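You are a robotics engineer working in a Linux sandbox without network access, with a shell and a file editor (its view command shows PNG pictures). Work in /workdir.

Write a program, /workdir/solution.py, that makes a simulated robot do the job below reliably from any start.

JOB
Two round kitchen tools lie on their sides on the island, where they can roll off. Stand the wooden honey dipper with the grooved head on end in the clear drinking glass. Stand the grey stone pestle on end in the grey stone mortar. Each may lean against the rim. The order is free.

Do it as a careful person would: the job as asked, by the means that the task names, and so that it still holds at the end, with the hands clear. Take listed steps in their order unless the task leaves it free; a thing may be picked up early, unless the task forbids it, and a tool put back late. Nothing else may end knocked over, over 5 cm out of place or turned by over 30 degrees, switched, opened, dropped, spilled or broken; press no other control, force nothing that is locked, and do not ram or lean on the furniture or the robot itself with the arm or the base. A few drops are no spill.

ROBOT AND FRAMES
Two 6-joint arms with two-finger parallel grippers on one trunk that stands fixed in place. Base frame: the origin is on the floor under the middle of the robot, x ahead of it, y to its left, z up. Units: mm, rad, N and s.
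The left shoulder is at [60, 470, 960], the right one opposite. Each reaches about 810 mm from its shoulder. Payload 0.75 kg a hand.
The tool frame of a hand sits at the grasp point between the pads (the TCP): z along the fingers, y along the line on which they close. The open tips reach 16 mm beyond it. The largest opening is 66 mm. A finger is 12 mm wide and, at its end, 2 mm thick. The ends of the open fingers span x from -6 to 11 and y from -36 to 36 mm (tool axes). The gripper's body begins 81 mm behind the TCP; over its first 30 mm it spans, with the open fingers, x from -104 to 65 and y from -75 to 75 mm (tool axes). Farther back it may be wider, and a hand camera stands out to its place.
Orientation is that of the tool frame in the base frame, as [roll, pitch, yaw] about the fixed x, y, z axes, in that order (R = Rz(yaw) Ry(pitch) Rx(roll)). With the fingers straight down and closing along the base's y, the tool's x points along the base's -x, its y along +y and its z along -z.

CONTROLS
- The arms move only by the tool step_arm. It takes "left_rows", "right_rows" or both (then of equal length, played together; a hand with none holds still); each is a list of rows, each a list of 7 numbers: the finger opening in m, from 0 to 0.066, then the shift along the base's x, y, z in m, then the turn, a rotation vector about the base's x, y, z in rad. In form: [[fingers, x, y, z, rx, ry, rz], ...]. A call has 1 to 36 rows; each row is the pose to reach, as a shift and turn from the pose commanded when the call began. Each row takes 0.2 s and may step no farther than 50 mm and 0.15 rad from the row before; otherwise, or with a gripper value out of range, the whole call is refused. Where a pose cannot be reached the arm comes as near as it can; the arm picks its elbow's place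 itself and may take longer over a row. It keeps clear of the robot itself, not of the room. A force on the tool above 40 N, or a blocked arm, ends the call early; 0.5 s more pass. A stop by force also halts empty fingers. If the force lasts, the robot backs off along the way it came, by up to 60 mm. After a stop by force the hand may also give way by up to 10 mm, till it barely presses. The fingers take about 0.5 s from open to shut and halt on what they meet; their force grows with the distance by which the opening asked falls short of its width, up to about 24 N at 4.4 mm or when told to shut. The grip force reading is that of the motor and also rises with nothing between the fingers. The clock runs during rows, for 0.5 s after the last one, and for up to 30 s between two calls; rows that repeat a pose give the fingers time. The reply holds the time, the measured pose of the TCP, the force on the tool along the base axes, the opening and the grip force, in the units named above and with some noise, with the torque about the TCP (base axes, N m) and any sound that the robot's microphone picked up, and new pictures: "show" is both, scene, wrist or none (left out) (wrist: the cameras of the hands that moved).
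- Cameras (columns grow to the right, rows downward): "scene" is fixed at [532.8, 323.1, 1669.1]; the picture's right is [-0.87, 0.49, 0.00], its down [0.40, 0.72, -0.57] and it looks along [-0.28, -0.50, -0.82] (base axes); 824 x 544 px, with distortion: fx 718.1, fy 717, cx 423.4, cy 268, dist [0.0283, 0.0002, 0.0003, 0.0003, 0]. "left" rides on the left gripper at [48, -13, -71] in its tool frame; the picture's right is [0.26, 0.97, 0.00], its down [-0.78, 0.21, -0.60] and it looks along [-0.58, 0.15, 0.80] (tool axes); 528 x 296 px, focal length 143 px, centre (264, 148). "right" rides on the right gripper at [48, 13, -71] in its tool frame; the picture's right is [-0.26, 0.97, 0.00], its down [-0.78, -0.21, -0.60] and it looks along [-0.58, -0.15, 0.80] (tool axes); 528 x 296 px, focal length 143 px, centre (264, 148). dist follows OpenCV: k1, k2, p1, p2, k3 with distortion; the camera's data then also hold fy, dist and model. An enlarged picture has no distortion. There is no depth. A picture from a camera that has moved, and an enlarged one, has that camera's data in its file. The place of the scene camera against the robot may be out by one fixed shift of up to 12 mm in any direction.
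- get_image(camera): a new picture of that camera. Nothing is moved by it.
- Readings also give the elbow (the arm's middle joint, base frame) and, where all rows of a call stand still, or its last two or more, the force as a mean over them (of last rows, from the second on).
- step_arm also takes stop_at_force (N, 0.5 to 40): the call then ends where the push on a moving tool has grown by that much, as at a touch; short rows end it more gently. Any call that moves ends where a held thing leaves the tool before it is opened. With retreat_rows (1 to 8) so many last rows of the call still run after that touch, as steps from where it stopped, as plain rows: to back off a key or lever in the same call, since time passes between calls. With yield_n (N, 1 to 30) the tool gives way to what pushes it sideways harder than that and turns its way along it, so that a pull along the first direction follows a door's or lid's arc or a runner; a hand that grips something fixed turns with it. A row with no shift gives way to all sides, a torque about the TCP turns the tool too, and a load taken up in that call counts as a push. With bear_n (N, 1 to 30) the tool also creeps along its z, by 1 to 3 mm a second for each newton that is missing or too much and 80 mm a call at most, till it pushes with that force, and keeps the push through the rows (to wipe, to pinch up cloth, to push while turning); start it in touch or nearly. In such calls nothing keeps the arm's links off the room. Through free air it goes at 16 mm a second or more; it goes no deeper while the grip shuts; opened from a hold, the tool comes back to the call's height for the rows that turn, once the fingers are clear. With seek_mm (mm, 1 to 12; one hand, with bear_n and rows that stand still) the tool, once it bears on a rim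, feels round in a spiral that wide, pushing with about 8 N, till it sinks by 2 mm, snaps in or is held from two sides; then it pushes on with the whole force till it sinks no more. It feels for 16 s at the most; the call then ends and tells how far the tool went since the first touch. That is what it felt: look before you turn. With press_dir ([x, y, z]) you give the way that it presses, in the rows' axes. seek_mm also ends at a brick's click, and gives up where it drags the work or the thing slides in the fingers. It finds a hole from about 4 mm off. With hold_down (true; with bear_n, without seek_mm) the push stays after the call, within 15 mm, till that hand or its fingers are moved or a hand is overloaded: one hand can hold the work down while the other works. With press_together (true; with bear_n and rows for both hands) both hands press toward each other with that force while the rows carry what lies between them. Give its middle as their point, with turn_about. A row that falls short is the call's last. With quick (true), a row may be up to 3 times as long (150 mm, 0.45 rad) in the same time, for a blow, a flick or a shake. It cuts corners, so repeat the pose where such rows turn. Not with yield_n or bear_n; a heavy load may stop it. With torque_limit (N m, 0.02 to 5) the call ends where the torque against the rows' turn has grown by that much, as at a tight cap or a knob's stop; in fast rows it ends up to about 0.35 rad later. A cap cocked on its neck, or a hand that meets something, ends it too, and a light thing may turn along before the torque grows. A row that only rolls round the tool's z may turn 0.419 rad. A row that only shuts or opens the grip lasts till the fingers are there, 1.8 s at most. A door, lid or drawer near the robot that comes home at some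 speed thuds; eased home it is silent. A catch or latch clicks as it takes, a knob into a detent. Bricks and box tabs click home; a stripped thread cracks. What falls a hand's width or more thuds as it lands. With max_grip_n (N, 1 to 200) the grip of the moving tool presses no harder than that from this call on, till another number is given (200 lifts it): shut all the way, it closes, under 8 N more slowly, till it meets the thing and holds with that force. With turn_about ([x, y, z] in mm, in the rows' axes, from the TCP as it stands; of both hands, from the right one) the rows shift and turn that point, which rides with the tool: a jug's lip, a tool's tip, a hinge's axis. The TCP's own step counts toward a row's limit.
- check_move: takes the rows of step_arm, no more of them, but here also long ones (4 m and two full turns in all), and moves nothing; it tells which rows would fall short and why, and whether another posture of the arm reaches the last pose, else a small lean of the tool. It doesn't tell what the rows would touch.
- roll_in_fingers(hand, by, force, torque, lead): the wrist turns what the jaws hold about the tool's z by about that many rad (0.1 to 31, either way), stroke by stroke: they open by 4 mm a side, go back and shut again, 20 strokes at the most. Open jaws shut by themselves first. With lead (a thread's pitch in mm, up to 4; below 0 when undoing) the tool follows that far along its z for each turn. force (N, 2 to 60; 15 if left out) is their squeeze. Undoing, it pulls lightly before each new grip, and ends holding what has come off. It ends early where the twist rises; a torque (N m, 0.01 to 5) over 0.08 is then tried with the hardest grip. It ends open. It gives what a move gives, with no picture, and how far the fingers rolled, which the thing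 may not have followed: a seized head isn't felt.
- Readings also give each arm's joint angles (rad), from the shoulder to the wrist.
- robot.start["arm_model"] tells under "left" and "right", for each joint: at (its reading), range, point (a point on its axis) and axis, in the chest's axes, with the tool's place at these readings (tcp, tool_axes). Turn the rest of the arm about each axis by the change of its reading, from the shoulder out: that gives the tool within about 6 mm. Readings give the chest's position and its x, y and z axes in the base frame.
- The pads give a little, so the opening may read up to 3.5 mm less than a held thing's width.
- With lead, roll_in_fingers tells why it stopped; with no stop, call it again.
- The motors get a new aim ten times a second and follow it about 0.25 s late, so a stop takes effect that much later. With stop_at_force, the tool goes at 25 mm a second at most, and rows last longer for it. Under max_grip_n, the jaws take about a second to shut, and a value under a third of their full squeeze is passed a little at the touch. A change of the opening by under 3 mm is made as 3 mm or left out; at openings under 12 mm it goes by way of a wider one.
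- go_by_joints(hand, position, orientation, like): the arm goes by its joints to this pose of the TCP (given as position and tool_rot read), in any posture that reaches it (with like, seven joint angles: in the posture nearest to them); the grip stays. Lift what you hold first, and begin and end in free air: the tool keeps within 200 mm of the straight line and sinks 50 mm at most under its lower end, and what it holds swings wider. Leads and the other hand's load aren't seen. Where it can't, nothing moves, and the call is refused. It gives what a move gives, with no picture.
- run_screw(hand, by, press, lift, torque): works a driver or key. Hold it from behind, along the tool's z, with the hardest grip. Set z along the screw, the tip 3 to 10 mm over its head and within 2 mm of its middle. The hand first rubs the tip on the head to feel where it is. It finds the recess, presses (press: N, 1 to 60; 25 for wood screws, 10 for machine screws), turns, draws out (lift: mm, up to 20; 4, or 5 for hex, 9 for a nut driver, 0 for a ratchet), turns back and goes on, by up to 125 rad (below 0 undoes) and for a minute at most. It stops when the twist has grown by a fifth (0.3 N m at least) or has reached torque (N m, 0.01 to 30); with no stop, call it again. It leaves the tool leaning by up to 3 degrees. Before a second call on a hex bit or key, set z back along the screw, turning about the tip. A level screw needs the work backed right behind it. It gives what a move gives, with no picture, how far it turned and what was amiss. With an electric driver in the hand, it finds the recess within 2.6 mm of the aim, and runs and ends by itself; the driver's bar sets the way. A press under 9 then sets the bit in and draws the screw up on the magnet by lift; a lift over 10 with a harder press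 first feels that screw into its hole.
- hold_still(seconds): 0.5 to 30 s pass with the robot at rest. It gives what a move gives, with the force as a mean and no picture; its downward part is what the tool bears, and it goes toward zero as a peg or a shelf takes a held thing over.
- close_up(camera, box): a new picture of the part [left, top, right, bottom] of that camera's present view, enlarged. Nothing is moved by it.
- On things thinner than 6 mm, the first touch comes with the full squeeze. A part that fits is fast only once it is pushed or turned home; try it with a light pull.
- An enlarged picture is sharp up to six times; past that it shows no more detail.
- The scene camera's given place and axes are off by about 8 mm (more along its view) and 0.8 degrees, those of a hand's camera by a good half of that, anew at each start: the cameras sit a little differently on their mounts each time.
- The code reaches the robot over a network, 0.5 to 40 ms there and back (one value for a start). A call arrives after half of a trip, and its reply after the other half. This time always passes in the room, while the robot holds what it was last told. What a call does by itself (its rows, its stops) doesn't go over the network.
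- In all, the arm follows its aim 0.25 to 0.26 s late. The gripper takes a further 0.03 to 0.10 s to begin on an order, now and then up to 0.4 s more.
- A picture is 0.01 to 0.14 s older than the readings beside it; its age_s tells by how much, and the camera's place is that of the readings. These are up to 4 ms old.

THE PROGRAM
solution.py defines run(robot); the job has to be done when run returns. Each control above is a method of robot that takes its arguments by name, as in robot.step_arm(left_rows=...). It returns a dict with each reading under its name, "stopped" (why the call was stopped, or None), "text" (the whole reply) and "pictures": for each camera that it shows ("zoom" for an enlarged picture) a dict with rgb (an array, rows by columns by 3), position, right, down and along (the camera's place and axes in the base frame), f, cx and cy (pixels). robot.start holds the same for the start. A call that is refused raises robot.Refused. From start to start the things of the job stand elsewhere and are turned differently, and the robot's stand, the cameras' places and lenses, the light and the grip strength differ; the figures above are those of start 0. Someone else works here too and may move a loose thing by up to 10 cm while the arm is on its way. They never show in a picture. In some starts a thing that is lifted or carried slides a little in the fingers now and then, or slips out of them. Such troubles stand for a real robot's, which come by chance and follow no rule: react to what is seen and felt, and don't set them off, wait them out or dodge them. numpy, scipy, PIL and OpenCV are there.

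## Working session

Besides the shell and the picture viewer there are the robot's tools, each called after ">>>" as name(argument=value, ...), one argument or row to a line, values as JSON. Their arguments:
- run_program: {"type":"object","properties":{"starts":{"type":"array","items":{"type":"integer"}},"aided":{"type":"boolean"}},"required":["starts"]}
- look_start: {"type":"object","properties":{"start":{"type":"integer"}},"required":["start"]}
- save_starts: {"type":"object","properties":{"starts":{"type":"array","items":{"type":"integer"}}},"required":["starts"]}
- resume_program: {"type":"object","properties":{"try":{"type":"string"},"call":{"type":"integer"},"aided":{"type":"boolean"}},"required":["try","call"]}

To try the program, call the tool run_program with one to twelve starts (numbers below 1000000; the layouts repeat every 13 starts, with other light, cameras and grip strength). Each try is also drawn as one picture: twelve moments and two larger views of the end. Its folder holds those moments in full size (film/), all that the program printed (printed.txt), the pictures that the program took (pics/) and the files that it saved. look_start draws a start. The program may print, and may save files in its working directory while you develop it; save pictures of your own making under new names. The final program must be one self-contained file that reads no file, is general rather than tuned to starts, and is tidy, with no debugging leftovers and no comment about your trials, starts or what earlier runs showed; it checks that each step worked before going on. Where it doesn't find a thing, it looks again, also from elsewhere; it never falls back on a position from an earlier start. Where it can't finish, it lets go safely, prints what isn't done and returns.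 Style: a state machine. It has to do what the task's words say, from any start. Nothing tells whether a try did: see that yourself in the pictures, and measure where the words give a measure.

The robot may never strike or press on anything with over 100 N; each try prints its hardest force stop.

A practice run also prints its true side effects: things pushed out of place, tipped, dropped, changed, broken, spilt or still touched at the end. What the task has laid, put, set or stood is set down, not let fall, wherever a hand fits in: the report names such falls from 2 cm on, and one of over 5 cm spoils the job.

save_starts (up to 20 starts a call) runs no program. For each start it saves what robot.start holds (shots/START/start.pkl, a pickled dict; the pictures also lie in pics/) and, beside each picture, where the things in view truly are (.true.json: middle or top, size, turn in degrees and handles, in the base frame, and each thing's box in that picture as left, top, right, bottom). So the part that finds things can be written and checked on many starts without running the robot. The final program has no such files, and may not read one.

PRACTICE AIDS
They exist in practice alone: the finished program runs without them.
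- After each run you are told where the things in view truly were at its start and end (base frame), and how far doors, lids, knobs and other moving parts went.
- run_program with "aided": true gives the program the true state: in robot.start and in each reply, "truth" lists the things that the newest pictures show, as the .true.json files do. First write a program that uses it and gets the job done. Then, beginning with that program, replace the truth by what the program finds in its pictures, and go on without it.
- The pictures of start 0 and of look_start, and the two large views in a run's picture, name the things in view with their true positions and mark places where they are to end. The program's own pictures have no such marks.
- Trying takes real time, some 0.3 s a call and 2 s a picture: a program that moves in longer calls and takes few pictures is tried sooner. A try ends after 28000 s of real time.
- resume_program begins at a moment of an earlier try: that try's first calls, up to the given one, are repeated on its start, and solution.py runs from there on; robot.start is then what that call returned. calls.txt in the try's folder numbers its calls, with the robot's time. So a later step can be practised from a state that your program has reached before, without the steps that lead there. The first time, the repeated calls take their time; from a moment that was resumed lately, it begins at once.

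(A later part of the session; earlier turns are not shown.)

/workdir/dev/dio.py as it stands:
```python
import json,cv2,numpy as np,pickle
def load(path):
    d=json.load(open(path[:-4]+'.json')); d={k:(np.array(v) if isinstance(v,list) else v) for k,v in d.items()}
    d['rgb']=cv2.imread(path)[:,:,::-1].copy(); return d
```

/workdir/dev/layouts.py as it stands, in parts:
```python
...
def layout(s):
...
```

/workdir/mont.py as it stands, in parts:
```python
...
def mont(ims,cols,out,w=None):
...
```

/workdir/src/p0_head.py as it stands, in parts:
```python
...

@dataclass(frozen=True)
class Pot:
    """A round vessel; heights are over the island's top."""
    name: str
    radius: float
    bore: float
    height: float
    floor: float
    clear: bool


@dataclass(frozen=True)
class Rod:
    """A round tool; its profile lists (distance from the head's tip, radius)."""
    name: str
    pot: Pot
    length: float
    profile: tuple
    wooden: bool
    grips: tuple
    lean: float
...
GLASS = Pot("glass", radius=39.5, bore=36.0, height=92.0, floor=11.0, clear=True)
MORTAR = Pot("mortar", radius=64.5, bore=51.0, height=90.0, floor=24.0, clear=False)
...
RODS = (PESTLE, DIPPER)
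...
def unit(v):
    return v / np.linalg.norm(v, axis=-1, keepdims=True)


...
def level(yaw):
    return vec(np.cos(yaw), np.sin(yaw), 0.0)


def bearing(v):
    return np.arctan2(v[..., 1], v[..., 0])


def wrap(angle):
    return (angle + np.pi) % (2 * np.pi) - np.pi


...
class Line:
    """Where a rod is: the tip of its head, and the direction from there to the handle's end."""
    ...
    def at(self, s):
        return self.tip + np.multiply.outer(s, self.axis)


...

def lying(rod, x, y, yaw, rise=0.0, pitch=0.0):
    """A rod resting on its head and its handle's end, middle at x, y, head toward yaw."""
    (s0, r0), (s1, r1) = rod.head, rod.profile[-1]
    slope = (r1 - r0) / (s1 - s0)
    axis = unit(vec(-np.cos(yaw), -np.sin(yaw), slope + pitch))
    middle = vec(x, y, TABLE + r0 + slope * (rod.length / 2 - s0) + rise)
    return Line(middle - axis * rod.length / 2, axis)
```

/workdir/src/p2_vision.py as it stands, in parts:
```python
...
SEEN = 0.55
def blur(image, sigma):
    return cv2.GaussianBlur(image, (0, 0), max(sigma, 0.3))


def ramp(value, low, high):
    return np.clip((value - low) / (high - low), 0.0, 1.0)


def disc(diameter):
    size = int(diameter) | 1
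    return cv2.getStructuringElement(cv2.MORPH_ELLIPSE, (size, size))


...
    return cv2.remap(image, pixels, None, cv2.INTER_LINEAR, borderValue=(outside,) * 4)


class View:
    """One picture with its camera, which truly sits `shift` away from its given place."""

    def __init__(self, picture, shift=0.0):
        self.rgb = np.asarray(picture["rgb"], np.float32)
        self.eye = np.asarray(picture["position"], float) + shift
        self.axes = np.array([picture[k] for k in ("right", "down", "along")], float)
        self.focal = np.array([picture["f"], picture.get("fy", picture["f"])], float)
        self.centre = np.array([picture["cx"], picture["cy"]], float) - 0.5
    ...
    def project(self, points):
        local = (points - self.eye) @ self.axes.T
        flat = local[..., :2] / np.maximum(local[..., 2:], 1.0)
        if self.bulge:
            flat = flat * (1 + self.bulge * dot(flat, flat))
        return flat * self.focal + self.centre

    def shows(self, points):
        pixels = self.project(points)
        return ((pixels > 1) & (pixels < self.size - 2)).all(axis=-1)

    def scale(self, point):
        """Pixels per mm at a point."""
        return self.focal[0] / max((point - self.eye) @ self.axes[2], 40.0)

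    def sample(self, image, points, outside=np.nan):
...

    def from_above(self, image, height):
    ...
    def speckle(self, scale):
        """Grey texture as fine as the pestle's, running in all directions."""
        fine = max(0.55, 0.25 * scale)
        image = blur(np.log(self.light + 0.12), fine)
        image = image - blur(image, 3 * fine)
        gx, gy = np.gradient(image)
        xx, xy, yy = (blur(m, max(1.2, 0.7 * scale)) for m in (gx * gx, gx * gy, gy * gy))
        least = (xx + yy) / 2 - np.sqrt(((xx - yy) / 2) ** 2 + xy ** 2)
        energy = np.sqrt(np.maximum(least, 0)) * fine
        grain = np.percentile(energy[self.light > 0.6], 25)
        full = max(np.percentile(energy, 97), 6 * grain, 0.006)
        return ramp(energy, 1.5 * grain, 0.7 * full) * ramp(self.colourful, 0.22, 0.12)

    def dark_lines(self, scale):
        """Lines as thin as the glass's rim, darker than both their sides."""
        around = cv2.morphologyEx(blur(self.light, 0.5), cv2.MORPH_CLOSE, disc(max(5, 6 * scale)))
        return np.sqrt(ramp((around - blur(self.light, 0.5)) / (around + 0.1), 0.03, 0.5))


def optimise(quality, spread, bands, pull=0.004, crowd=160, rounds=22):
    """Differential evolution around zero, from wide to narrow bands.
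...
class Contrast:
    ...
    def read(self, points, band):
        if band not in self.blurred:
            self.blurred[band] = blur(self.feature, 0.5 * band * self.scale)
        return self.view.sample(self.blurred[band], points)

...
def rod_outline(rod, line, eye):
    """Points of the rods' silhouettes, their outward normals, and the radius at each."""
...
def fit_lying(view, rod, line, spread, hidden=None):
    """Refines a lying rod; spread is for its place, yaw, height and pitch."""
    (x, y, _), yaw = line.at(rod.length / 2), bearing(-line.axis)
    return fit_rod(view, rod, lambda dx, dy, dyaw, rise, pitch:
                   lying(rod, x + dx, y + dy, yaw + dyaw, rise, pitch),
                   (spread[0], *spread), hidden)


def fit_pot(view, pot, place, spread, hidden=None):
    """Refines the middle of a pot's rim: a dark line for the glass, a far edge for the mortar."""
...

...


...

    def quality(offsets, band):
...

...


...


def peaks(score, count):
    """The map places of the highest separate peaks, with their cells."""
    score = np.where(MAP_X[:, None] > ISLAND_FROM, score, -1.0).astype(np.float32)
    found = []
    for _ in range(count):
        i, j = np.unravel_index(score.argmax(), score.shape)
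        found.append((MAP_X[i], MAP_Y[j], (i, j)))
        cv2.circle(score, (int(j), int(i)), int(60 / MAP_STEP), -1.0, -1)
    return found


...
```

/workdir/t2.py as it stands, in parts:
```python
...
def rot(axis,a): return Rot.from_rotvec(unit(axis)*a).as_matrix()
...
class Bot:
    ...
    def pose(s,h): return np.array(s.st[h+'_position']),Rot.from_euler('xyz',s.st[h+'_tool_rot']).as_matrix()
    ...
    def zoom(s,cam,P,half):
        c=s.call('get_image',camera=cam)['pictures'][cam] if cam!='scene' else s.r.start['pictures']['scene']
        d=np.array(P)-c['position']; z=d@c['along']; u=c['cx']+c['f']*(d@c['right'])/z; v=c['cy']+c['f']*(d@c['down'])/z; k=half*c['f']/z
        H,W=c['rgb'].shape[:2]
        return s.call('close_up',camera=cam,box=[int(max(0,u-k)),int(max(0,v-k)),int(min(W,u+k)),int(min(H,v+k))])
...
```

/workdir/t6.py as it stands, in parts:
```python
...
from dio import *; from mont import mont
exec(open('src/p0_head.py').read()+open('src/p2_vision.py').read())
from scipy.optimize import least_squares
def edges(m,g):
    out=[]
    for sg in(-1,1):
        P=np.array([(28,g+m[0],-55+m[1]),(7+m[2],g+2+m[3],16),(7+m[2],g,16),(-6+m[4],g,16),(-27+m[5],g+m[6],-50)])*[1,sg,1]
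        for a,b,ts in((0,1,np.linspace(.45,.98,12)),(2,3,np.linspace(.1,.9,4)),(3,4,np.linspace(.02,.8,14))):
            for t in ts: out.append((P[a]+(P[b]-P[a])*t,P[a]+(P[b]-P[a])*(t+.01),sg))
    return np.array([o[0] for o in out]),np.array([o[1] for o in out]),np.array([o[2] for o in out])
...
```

View /workdir/pics/m.png

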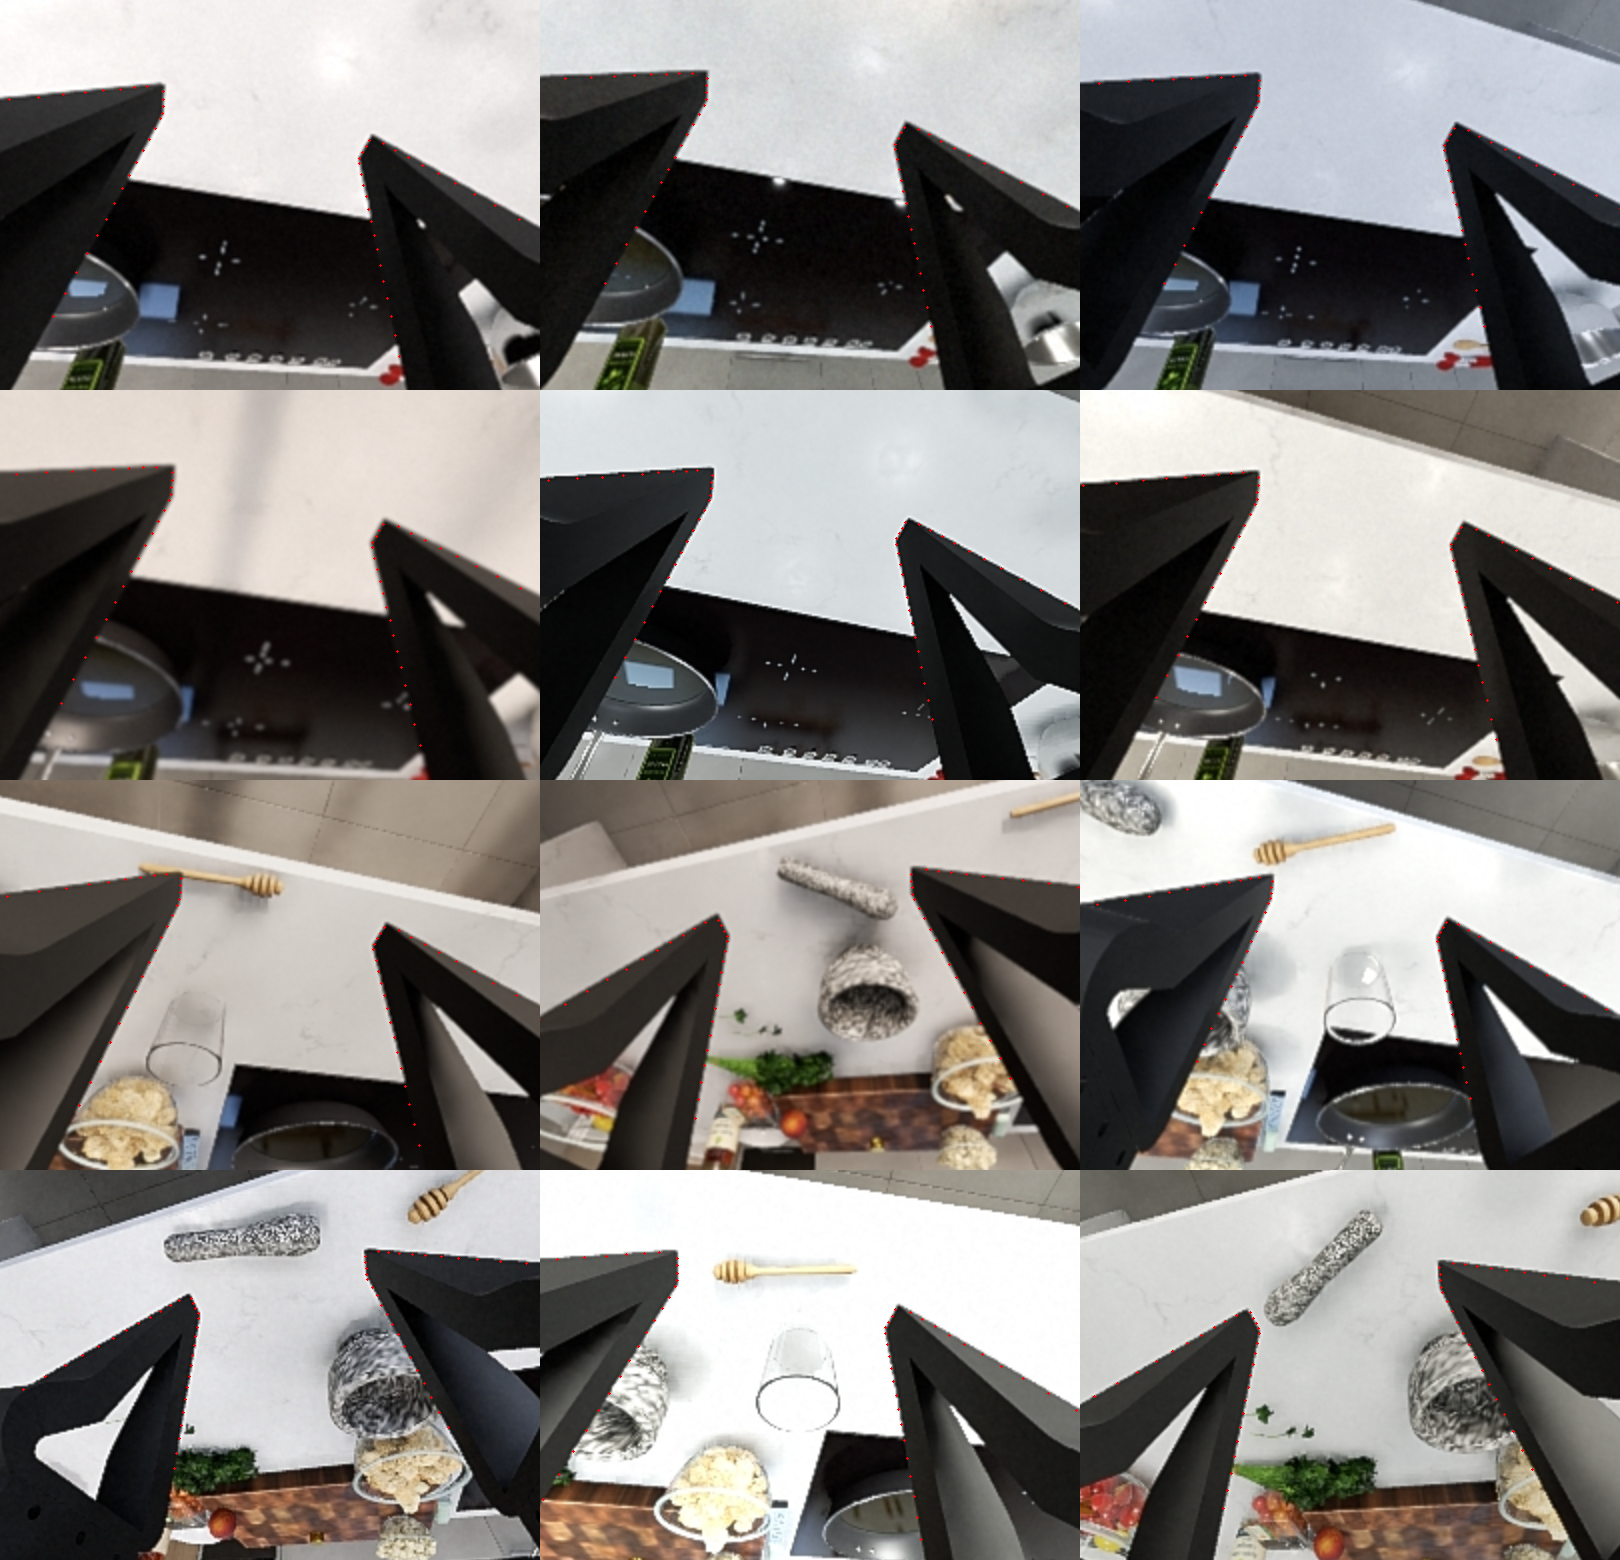

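```bash
cd /workdir
python - <<'E'
p='src/p2_vision.py'; s=open(p).read()
new='''def finger_outlines(gap):
    """Both fingers' corners as a hand camera sees them, in tool axes."""
    corners = np.array([(27.4, 42.7, -78.3), (8.0, 3.2, 15.0), (8.0, 0.0, 15.0), (-0.9, 0.0, 15.0),
                        (-24.6, 6.3, -51.0)]) + [0, gap / 2, 0]
    return corners * [1, -1, 1], corners


def fit_mount(view, pose, gap):
    """How far a hand camera sits off its given place (tool axes), by its fingers' edges."""
    points, normals = [], []
    for side, corners in zip((1, -1), finger_outlines(gap)):
        for i, steps in ((0, np.linspace(0.45, 0.98, 12)), (2, np.linspace(0.1, 0.9, 4)),
                         (3, np.linspace(0.02, 0.8, 14))):
            edge = corners[i] + steps[:, None] * (corners[i + 1] - corners[i])
            du, dv = unit(np.diff(view.project(pose.to_base(edge[[0, -1]])), axis=0)[0])
            points += list(edge)
            normals += [(side * dv, -side * du)] * len(steps)
    points, normals, images = np.array(points), np.array(normals), {}

    def quality(offsets, band):
        if band not in images:
            images[band] = blur(np.log(view.light + 0.1), 0.5 + 0.4 * band)
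        pixels = view.project(pose.to_base(points - offsets[:, None]))
        outer, inner = (lookup(images[band], pixels + normals * band * way) for way in (1, -1))
        return 0.7 * np.maximum(outer - inner, 0.3 * (inner - outer))

    shift, support = optimise(quality, (4.0, 4.0, 4.0), (5.0, 2.5, 1.2), crowd=60, rounds=14)
    return shift if support > SEEN else np.zeros(3)


def finger_mask(view, pose, gap):
    """Where the fingers stand in their own camera's picture."""
    mask = np.zeros(view.rgb.shape[:2], np.float32)
    for side, corners in zip((-1, 1), finger_outlines(gap)):
        roots = [(-50, side * (gap / 2 + 10), -100), (-50, side * 200, -100), (15, side * 200, -60)]
        shoulder = (27, side * (gap / 2 + 25), -38)
        polygon = view.project(pose.to_base(np.array([*corners[1:], *roots, shoulder])))
        cv2.fillPoly(mask, [polygon.round().astype(np.int32)], 1.0)
    return cv2.dilate(mask, disc(5))


def peaks('''
s=s.replace('def peaks(',new,1)
s=s.replace('''        pixels = np.clip(self.project(points), -9, 9999).astype(np.float32)
        return cv2.remap(image, pixels, None, cv2.INTER_LINEAR, borderValue=(outside,) * 4)
''','''        return lookup(image, self.project(points), outside)
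''')
s=s.replace('''class View:''','''def lookup(image, pixels, outside=np.nan):
    pixels = np.clip(pixels, -9, 9999).astype(np.float32)
    return cv2.remap(image, pixels, None, cv2.INTER_LINEAR, borderValue=(outside,) * 4)


class View:''')
open(p,'w').write(s)
p='src/p0_head.py'; s=open(p).read()
s=s.replace('''def lying(''','''@dataclass
class Pose:
    """A tool frame: its origin (the TCP) and its axes as columns."""
    at: np.ndarray
    rot: np.ndarray

    def to_base(self, points):
        return points @ self.rot.T + self.at

    def to_tool(self, points):
        return (points - self.at) @ self.rot

    def carrying(self, line):
        return Line(self.to_base(line.tip), line.axis @ self.rot.T)

    def shifted(self, by):
        return Pose(self.at + by, self.rot)


def lying(''')
open(p,'w').write(s)
E
cat > dev/dbg.py <<'E'
import cv2,numpy as np
def canvas(v,feature=None):
    if feature is None: return np.ascontiguousarray(v.rgb.astype(np.uint8)[:,:,::-1])
    return cv2.cvtColor((np.clip(feature,0,1)*255).astype(np.uint8),cv2.COLOR_GRAY2BGR)
def dots(im,px,col=(0,0,255),r=1):
    for u in px.reshape(-1,2):
        if np.abs(u).max()<5000: cv2.circle(im,tuple(u.round().astype(int).tolist()),r,col,-1)
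def label(im,t): cv2.putText(im,t,(4,16),0,.5,(0,0,0),3); cv2.putText(im,t,(4,16),0,.5,(0,255,255),1); return im
E
cat > t7.py <<'E'
import sys,time,glob; sys.path.insert(0,'dev')
from dio import *; from mont import mont; from dbg import *; from layouts import layout
exec(open('src/p0_head.py').read()+open('src/p2_vision.py').read())
def pose_of(r,h): return Pose(np.array(r[h+'_position']),Rotation.from_euler('xyz',r[h+'_tool_rot']).as_matrix())
ims=[]
for s in (0,1,2,4,5,6):
    d=pickle.load(open(f'shots/{s}/start.pkl','rb'))
    mount={h:fit_mount(View(d['pictures'][h]),pose_of(d,h),d[h+'_opening']) for h in('left','right')}
    log=pickle.load(open(f'runs/005_start{s}/log.pkl','rb')); files=sorted(f for f in glob.glob(f'runs/005_start{s}/pics/*t.png') if '000_' not in f)
    calls=[(k,r) for n,k,r in log if k.get('show')]
    for i,(f,(k,r)) in enumerate(zip(files,calls)):
        if i%4: continue
        rod=RODS[i//4]; h='left' if 'left' in f else 'right'; P=pose_of(r,h); v=View(load(f),P.rot@mount[h])
        tr=[t for t in r['truth'] if t['name']==rod.name]
        c,yaw=(tr[0]['centre'],tr[0]['yaw']) if tr else layout(s)[rod.name]
        M=finger_mask(v,P,r[h+'_opening']); t=time.time()
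        line,sup=fit_lying(v,rod,lying(rod,c[0]+10,c[1]-10,np.radians(yaw)+.1),(15,.15,5,.05),lambda p:v.sample(M,p)>.1)
        print(s,rod.name,mount[h].round(1),'err',(line.at(rod.length/2)-c).round(1),np.degrees(wrap(bearing(-line.axis)-np.radians(yaw))).round(1),round(sup,2),round(time.time()-t,2))
        pts=rod_outline(rod,Line(line.tip[None],line.axis[None]),v.eye)[0]
        a=canvas(v); a[M>0]=a[M>0]//2+np.uint8([60,0,0]); dots(a,v.project(pts)); b=canvas(v,v.wood if rod.wooden else v.speckle(v.scale(line.at(90))))
        ims+=[label(a,f'{s} {sup:.2f}'),b]
mont(ims,4,'pics/m.png',400)
E
python t7.py
```

```text
0 pestle [ 2.1 -2.1  0.1] err [ 1.7 -3.8 14.4] -4.5 0.82 0.42
0 honey dipper [ 2.1 -2.1  0.1] err [-0.7  5.  -0.1] -1.5 0.88 0.25
1 pestle [  4.2  -3.3 -12.4] err [ 0.7 -0.4 14.4] 1.5 0.88 0.3
1 honey dipper [ 6.5 -5.6 -8.6] err [ 0.3  0.9 -1.6] 1.0 0.93 0.24
2 pestle [2.2 1.7 0.5] err [-12.6  12.5   5.1] -1.8 0.92 0.28
2 honey dipper [-2.6  7.8  7.4] err [-0.6  0.5 -2.2] 5.4 0.91 0.25
4 pestle [ 4.6  0.5 -0.8] err [6.8 3.  4.6] -0.1 0.93 0.32
4 honey dipper [ 5.1  0.3 -6.8] err [-1.5  2.1 -1.4] 1.1 0.93 0.25
5 pestle [ 1.6  1.3 -5.4] err [-1.  -3.6  1. ] 0.3 0.93 0.27
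5 honey dipper [ 1.6 -2.9 -5.4] err [ 2.9  3.9 -6. ] -0.2 0.93 0.24
6 pestle [ 0.6 -3.9  8. ] err [-1.2 -8.9 -2.5] -0.4 0.93 0.29
6 honey dipper [ 0.5  0.8 -0.8] err [-0.9  5.8 -3.4] -1.5 0.91 0.36
```

View /workdir/pics/m.png

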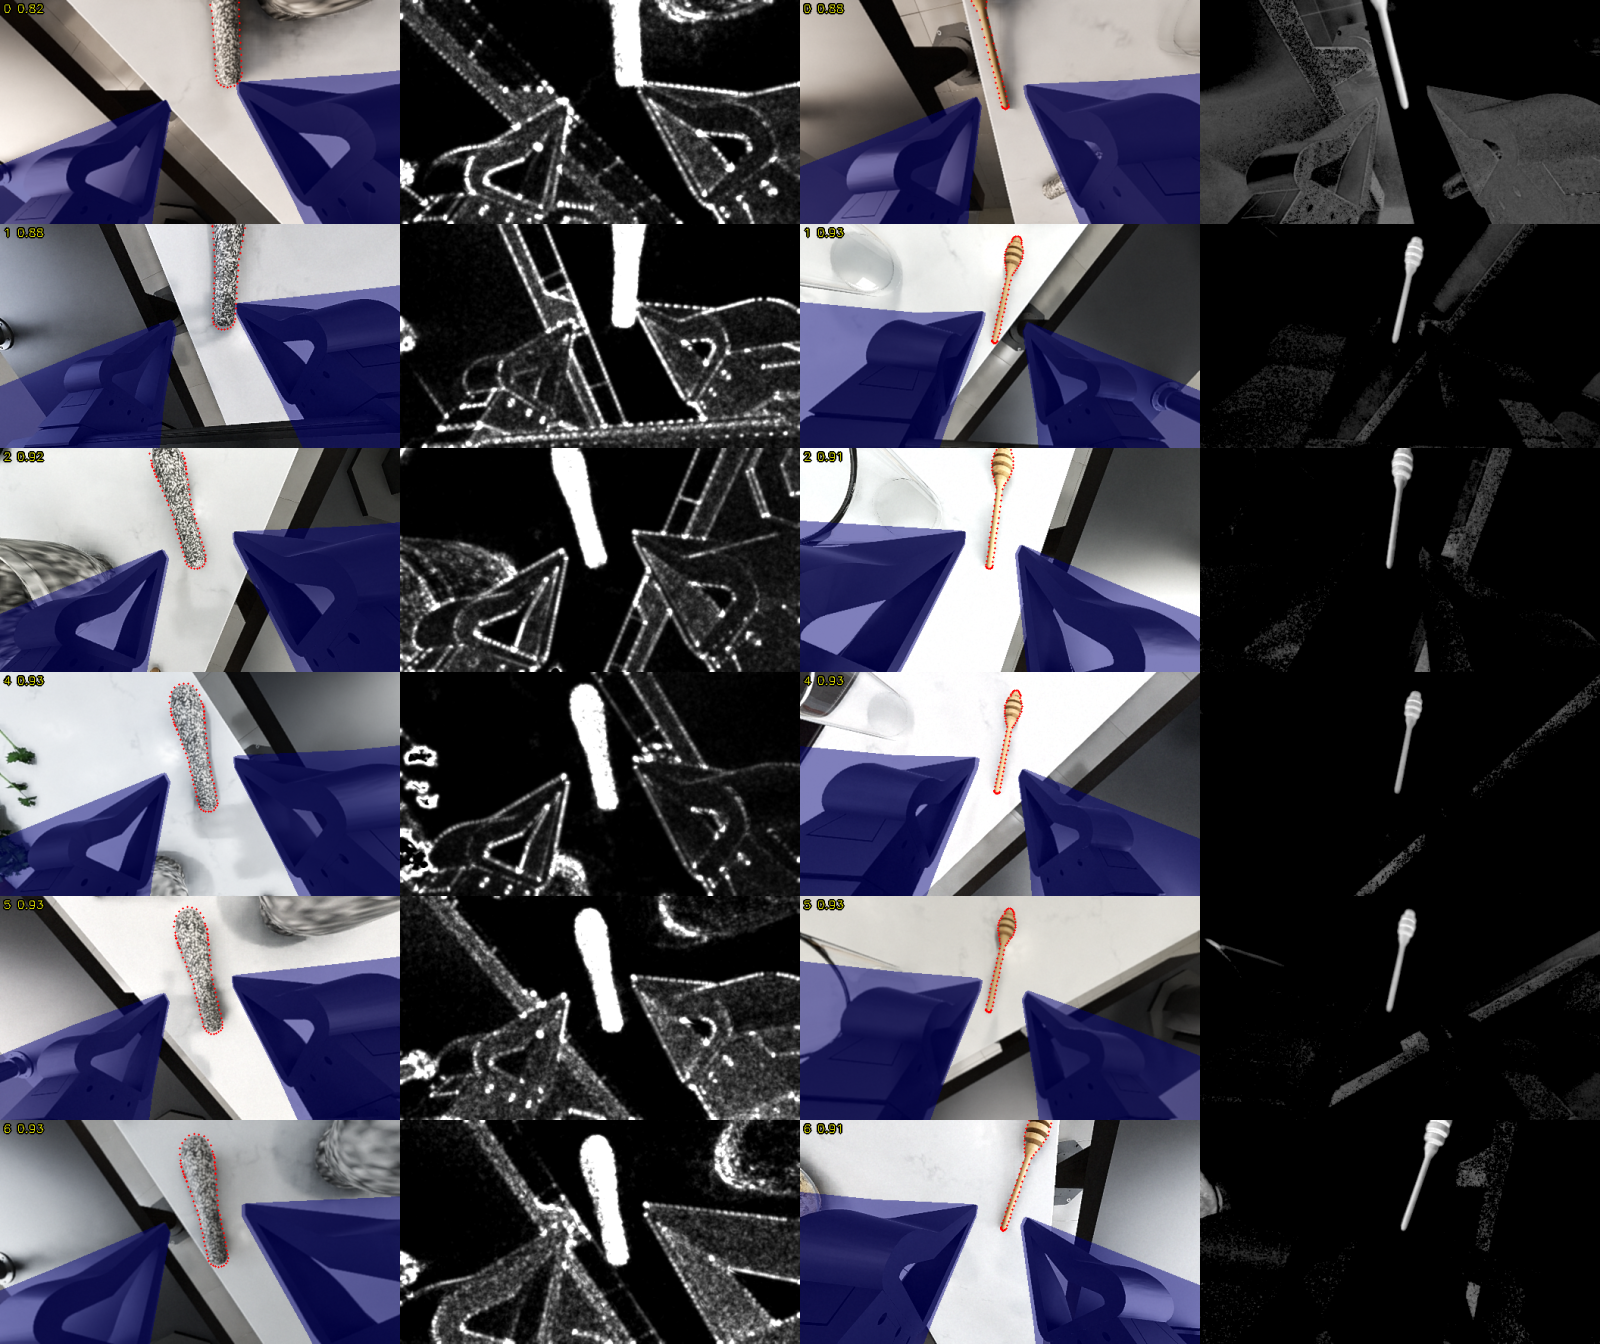

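```bash
cd /workdir; python - <<'E'
p='src/p2_vision.py'; s=open(p).read()
s=s.replace('''        return ramp(energy, 1.5 * grain, 0.7 * full) * ramp(self.colourful, 0.22, 0.12)
''','''        rough = cv2.erode(blur(ramp(energy, 1.5 * grain, 0.7 * full), fine), disc(max(3, 2.2 * scale)))
        return rough * ramp(self.colourful, 0.22, 0.12)
''')
open(p,'w').write(s)
E
python t7.py | grep pestle
cat > t8.py <<'E'
import sys,time,glob; sys.path.insert(0,'dev')
from dio import *; from mont import mont; from dbg import *; from layouts import layout
exec(open('src/p0_head.py').read()+open('src/p2_vision.py').read())
ims=[]; o=layout(0)
for f in sorted(glob.glob('runs/002_start0/pics/*zoom.png')):
    v=View(load(f)); a=canvas(v); b=None
    for rod in RODS:
        c,yaw=o[rod.name]
        if v.shows(np.array(c)) and b is None:
            for flip in (np.pi,0):
                line,sup=fit_lying(v,rod,lying(rod,c[0],c[1],np.radians(yaw)+flip),(12,.15,1,.01))
                print(f[-12:],round(v.scale(np.array(c)),1),rod.name,flip>0,(line.at(rod.length/2)-c).round(1),round(sup,2))
            dots(a,v.project(rod_outline(rod,Line(line.tip[None],line.axis[None]),v.eye)[0]),r=2); b=canvas(v,v.wood if rod.wooden else v.speckle(v.scale(line.at(90))))
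    for pot,n in((GLASS,'tumbler'),(MORTAR,'mortar')):
        c=np.array(o[n][0])
        if v.shows(c):
            m,sup=fit_pot(v,pot,c,12); print(f[-12:],n,(m-c).round(1),round(sup,2)); dots(a,v.project(m+pot.radius*level(np.arange(0,6.3,.1))),(0,255,0),2)
            if b is None: b=canvas(v,v.dark_lines(v.scale(c)) if pot.clear else ramp(v.light,1,.3))
    if b is not None: ims+=[a,b]
mont(ims,4,'pics/m.png',400)
E
python t8.py
```

```text
0 pestle [ 2.1 -2.1  0.1] err [ 3.3 -3.8  6.9] -4.8 0.83 0.49
1 pestle [  4.2  -3.3 -12.4] err [ 1.5 -0.2  7.4] 1.2 0.87 0.36
2 pestle [2.2 1.7 0.5] err [-11.8  13.1   0.2] -2.1 0.92 0.4
4 pestle [ 4.6  0.5 -0.8] err [6.3 1.  2.1] 0.0 0.93 0.28
5 pestle [ 1.6  1.3 -5.4] err [-1.  -3.1 -2.3] 0.2 0.93 0.27
6 pestle [ 0.6 -3.9  8. ] err [-1.  -8.  -4.9] -0.3 0.93 0.29
001_zoom.png 3.4 honey dipper True [ 9.3 -5.  -3.5] 0.46
001_zoom.png 3.4 honey dipper False [ 8.9 -2.3 -3.9] 0.93
002_zoom.png 3.0 pestle True [ 5.  -0.5 -2.6] 0.57
002_zoom.png 3.0 pestle False [ 5.9  1.9 -2.6] 0.93
003_zoom.png mortar [ 3.8  1.4 45. ] 0.84
004_zoom.png tumbler [ 5.4 -2.5 46. ] 0.93
005_zoom.png 0.6 pestle True [22.4 -7.5 -2.5] 0.65
005_zoom.png 0.6 pestle False [ 23.3 -16.6  -2.4] 0.69
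005_zoom.png tumbler [34.2  8.4 46. ] 0.77
005_zoom.png mortar [-2.4 -8.1 45. ] 0.14
006_zoom.png 1.1 honey dipper True [13.7  5.4 -2.9] 0.61
006_zoom.png 1.1 honey dipper False [13.8 -2.3 -3.1] 0.87
006_zoom.png tumbler [27.4  6.8 46. ] 0.71
```

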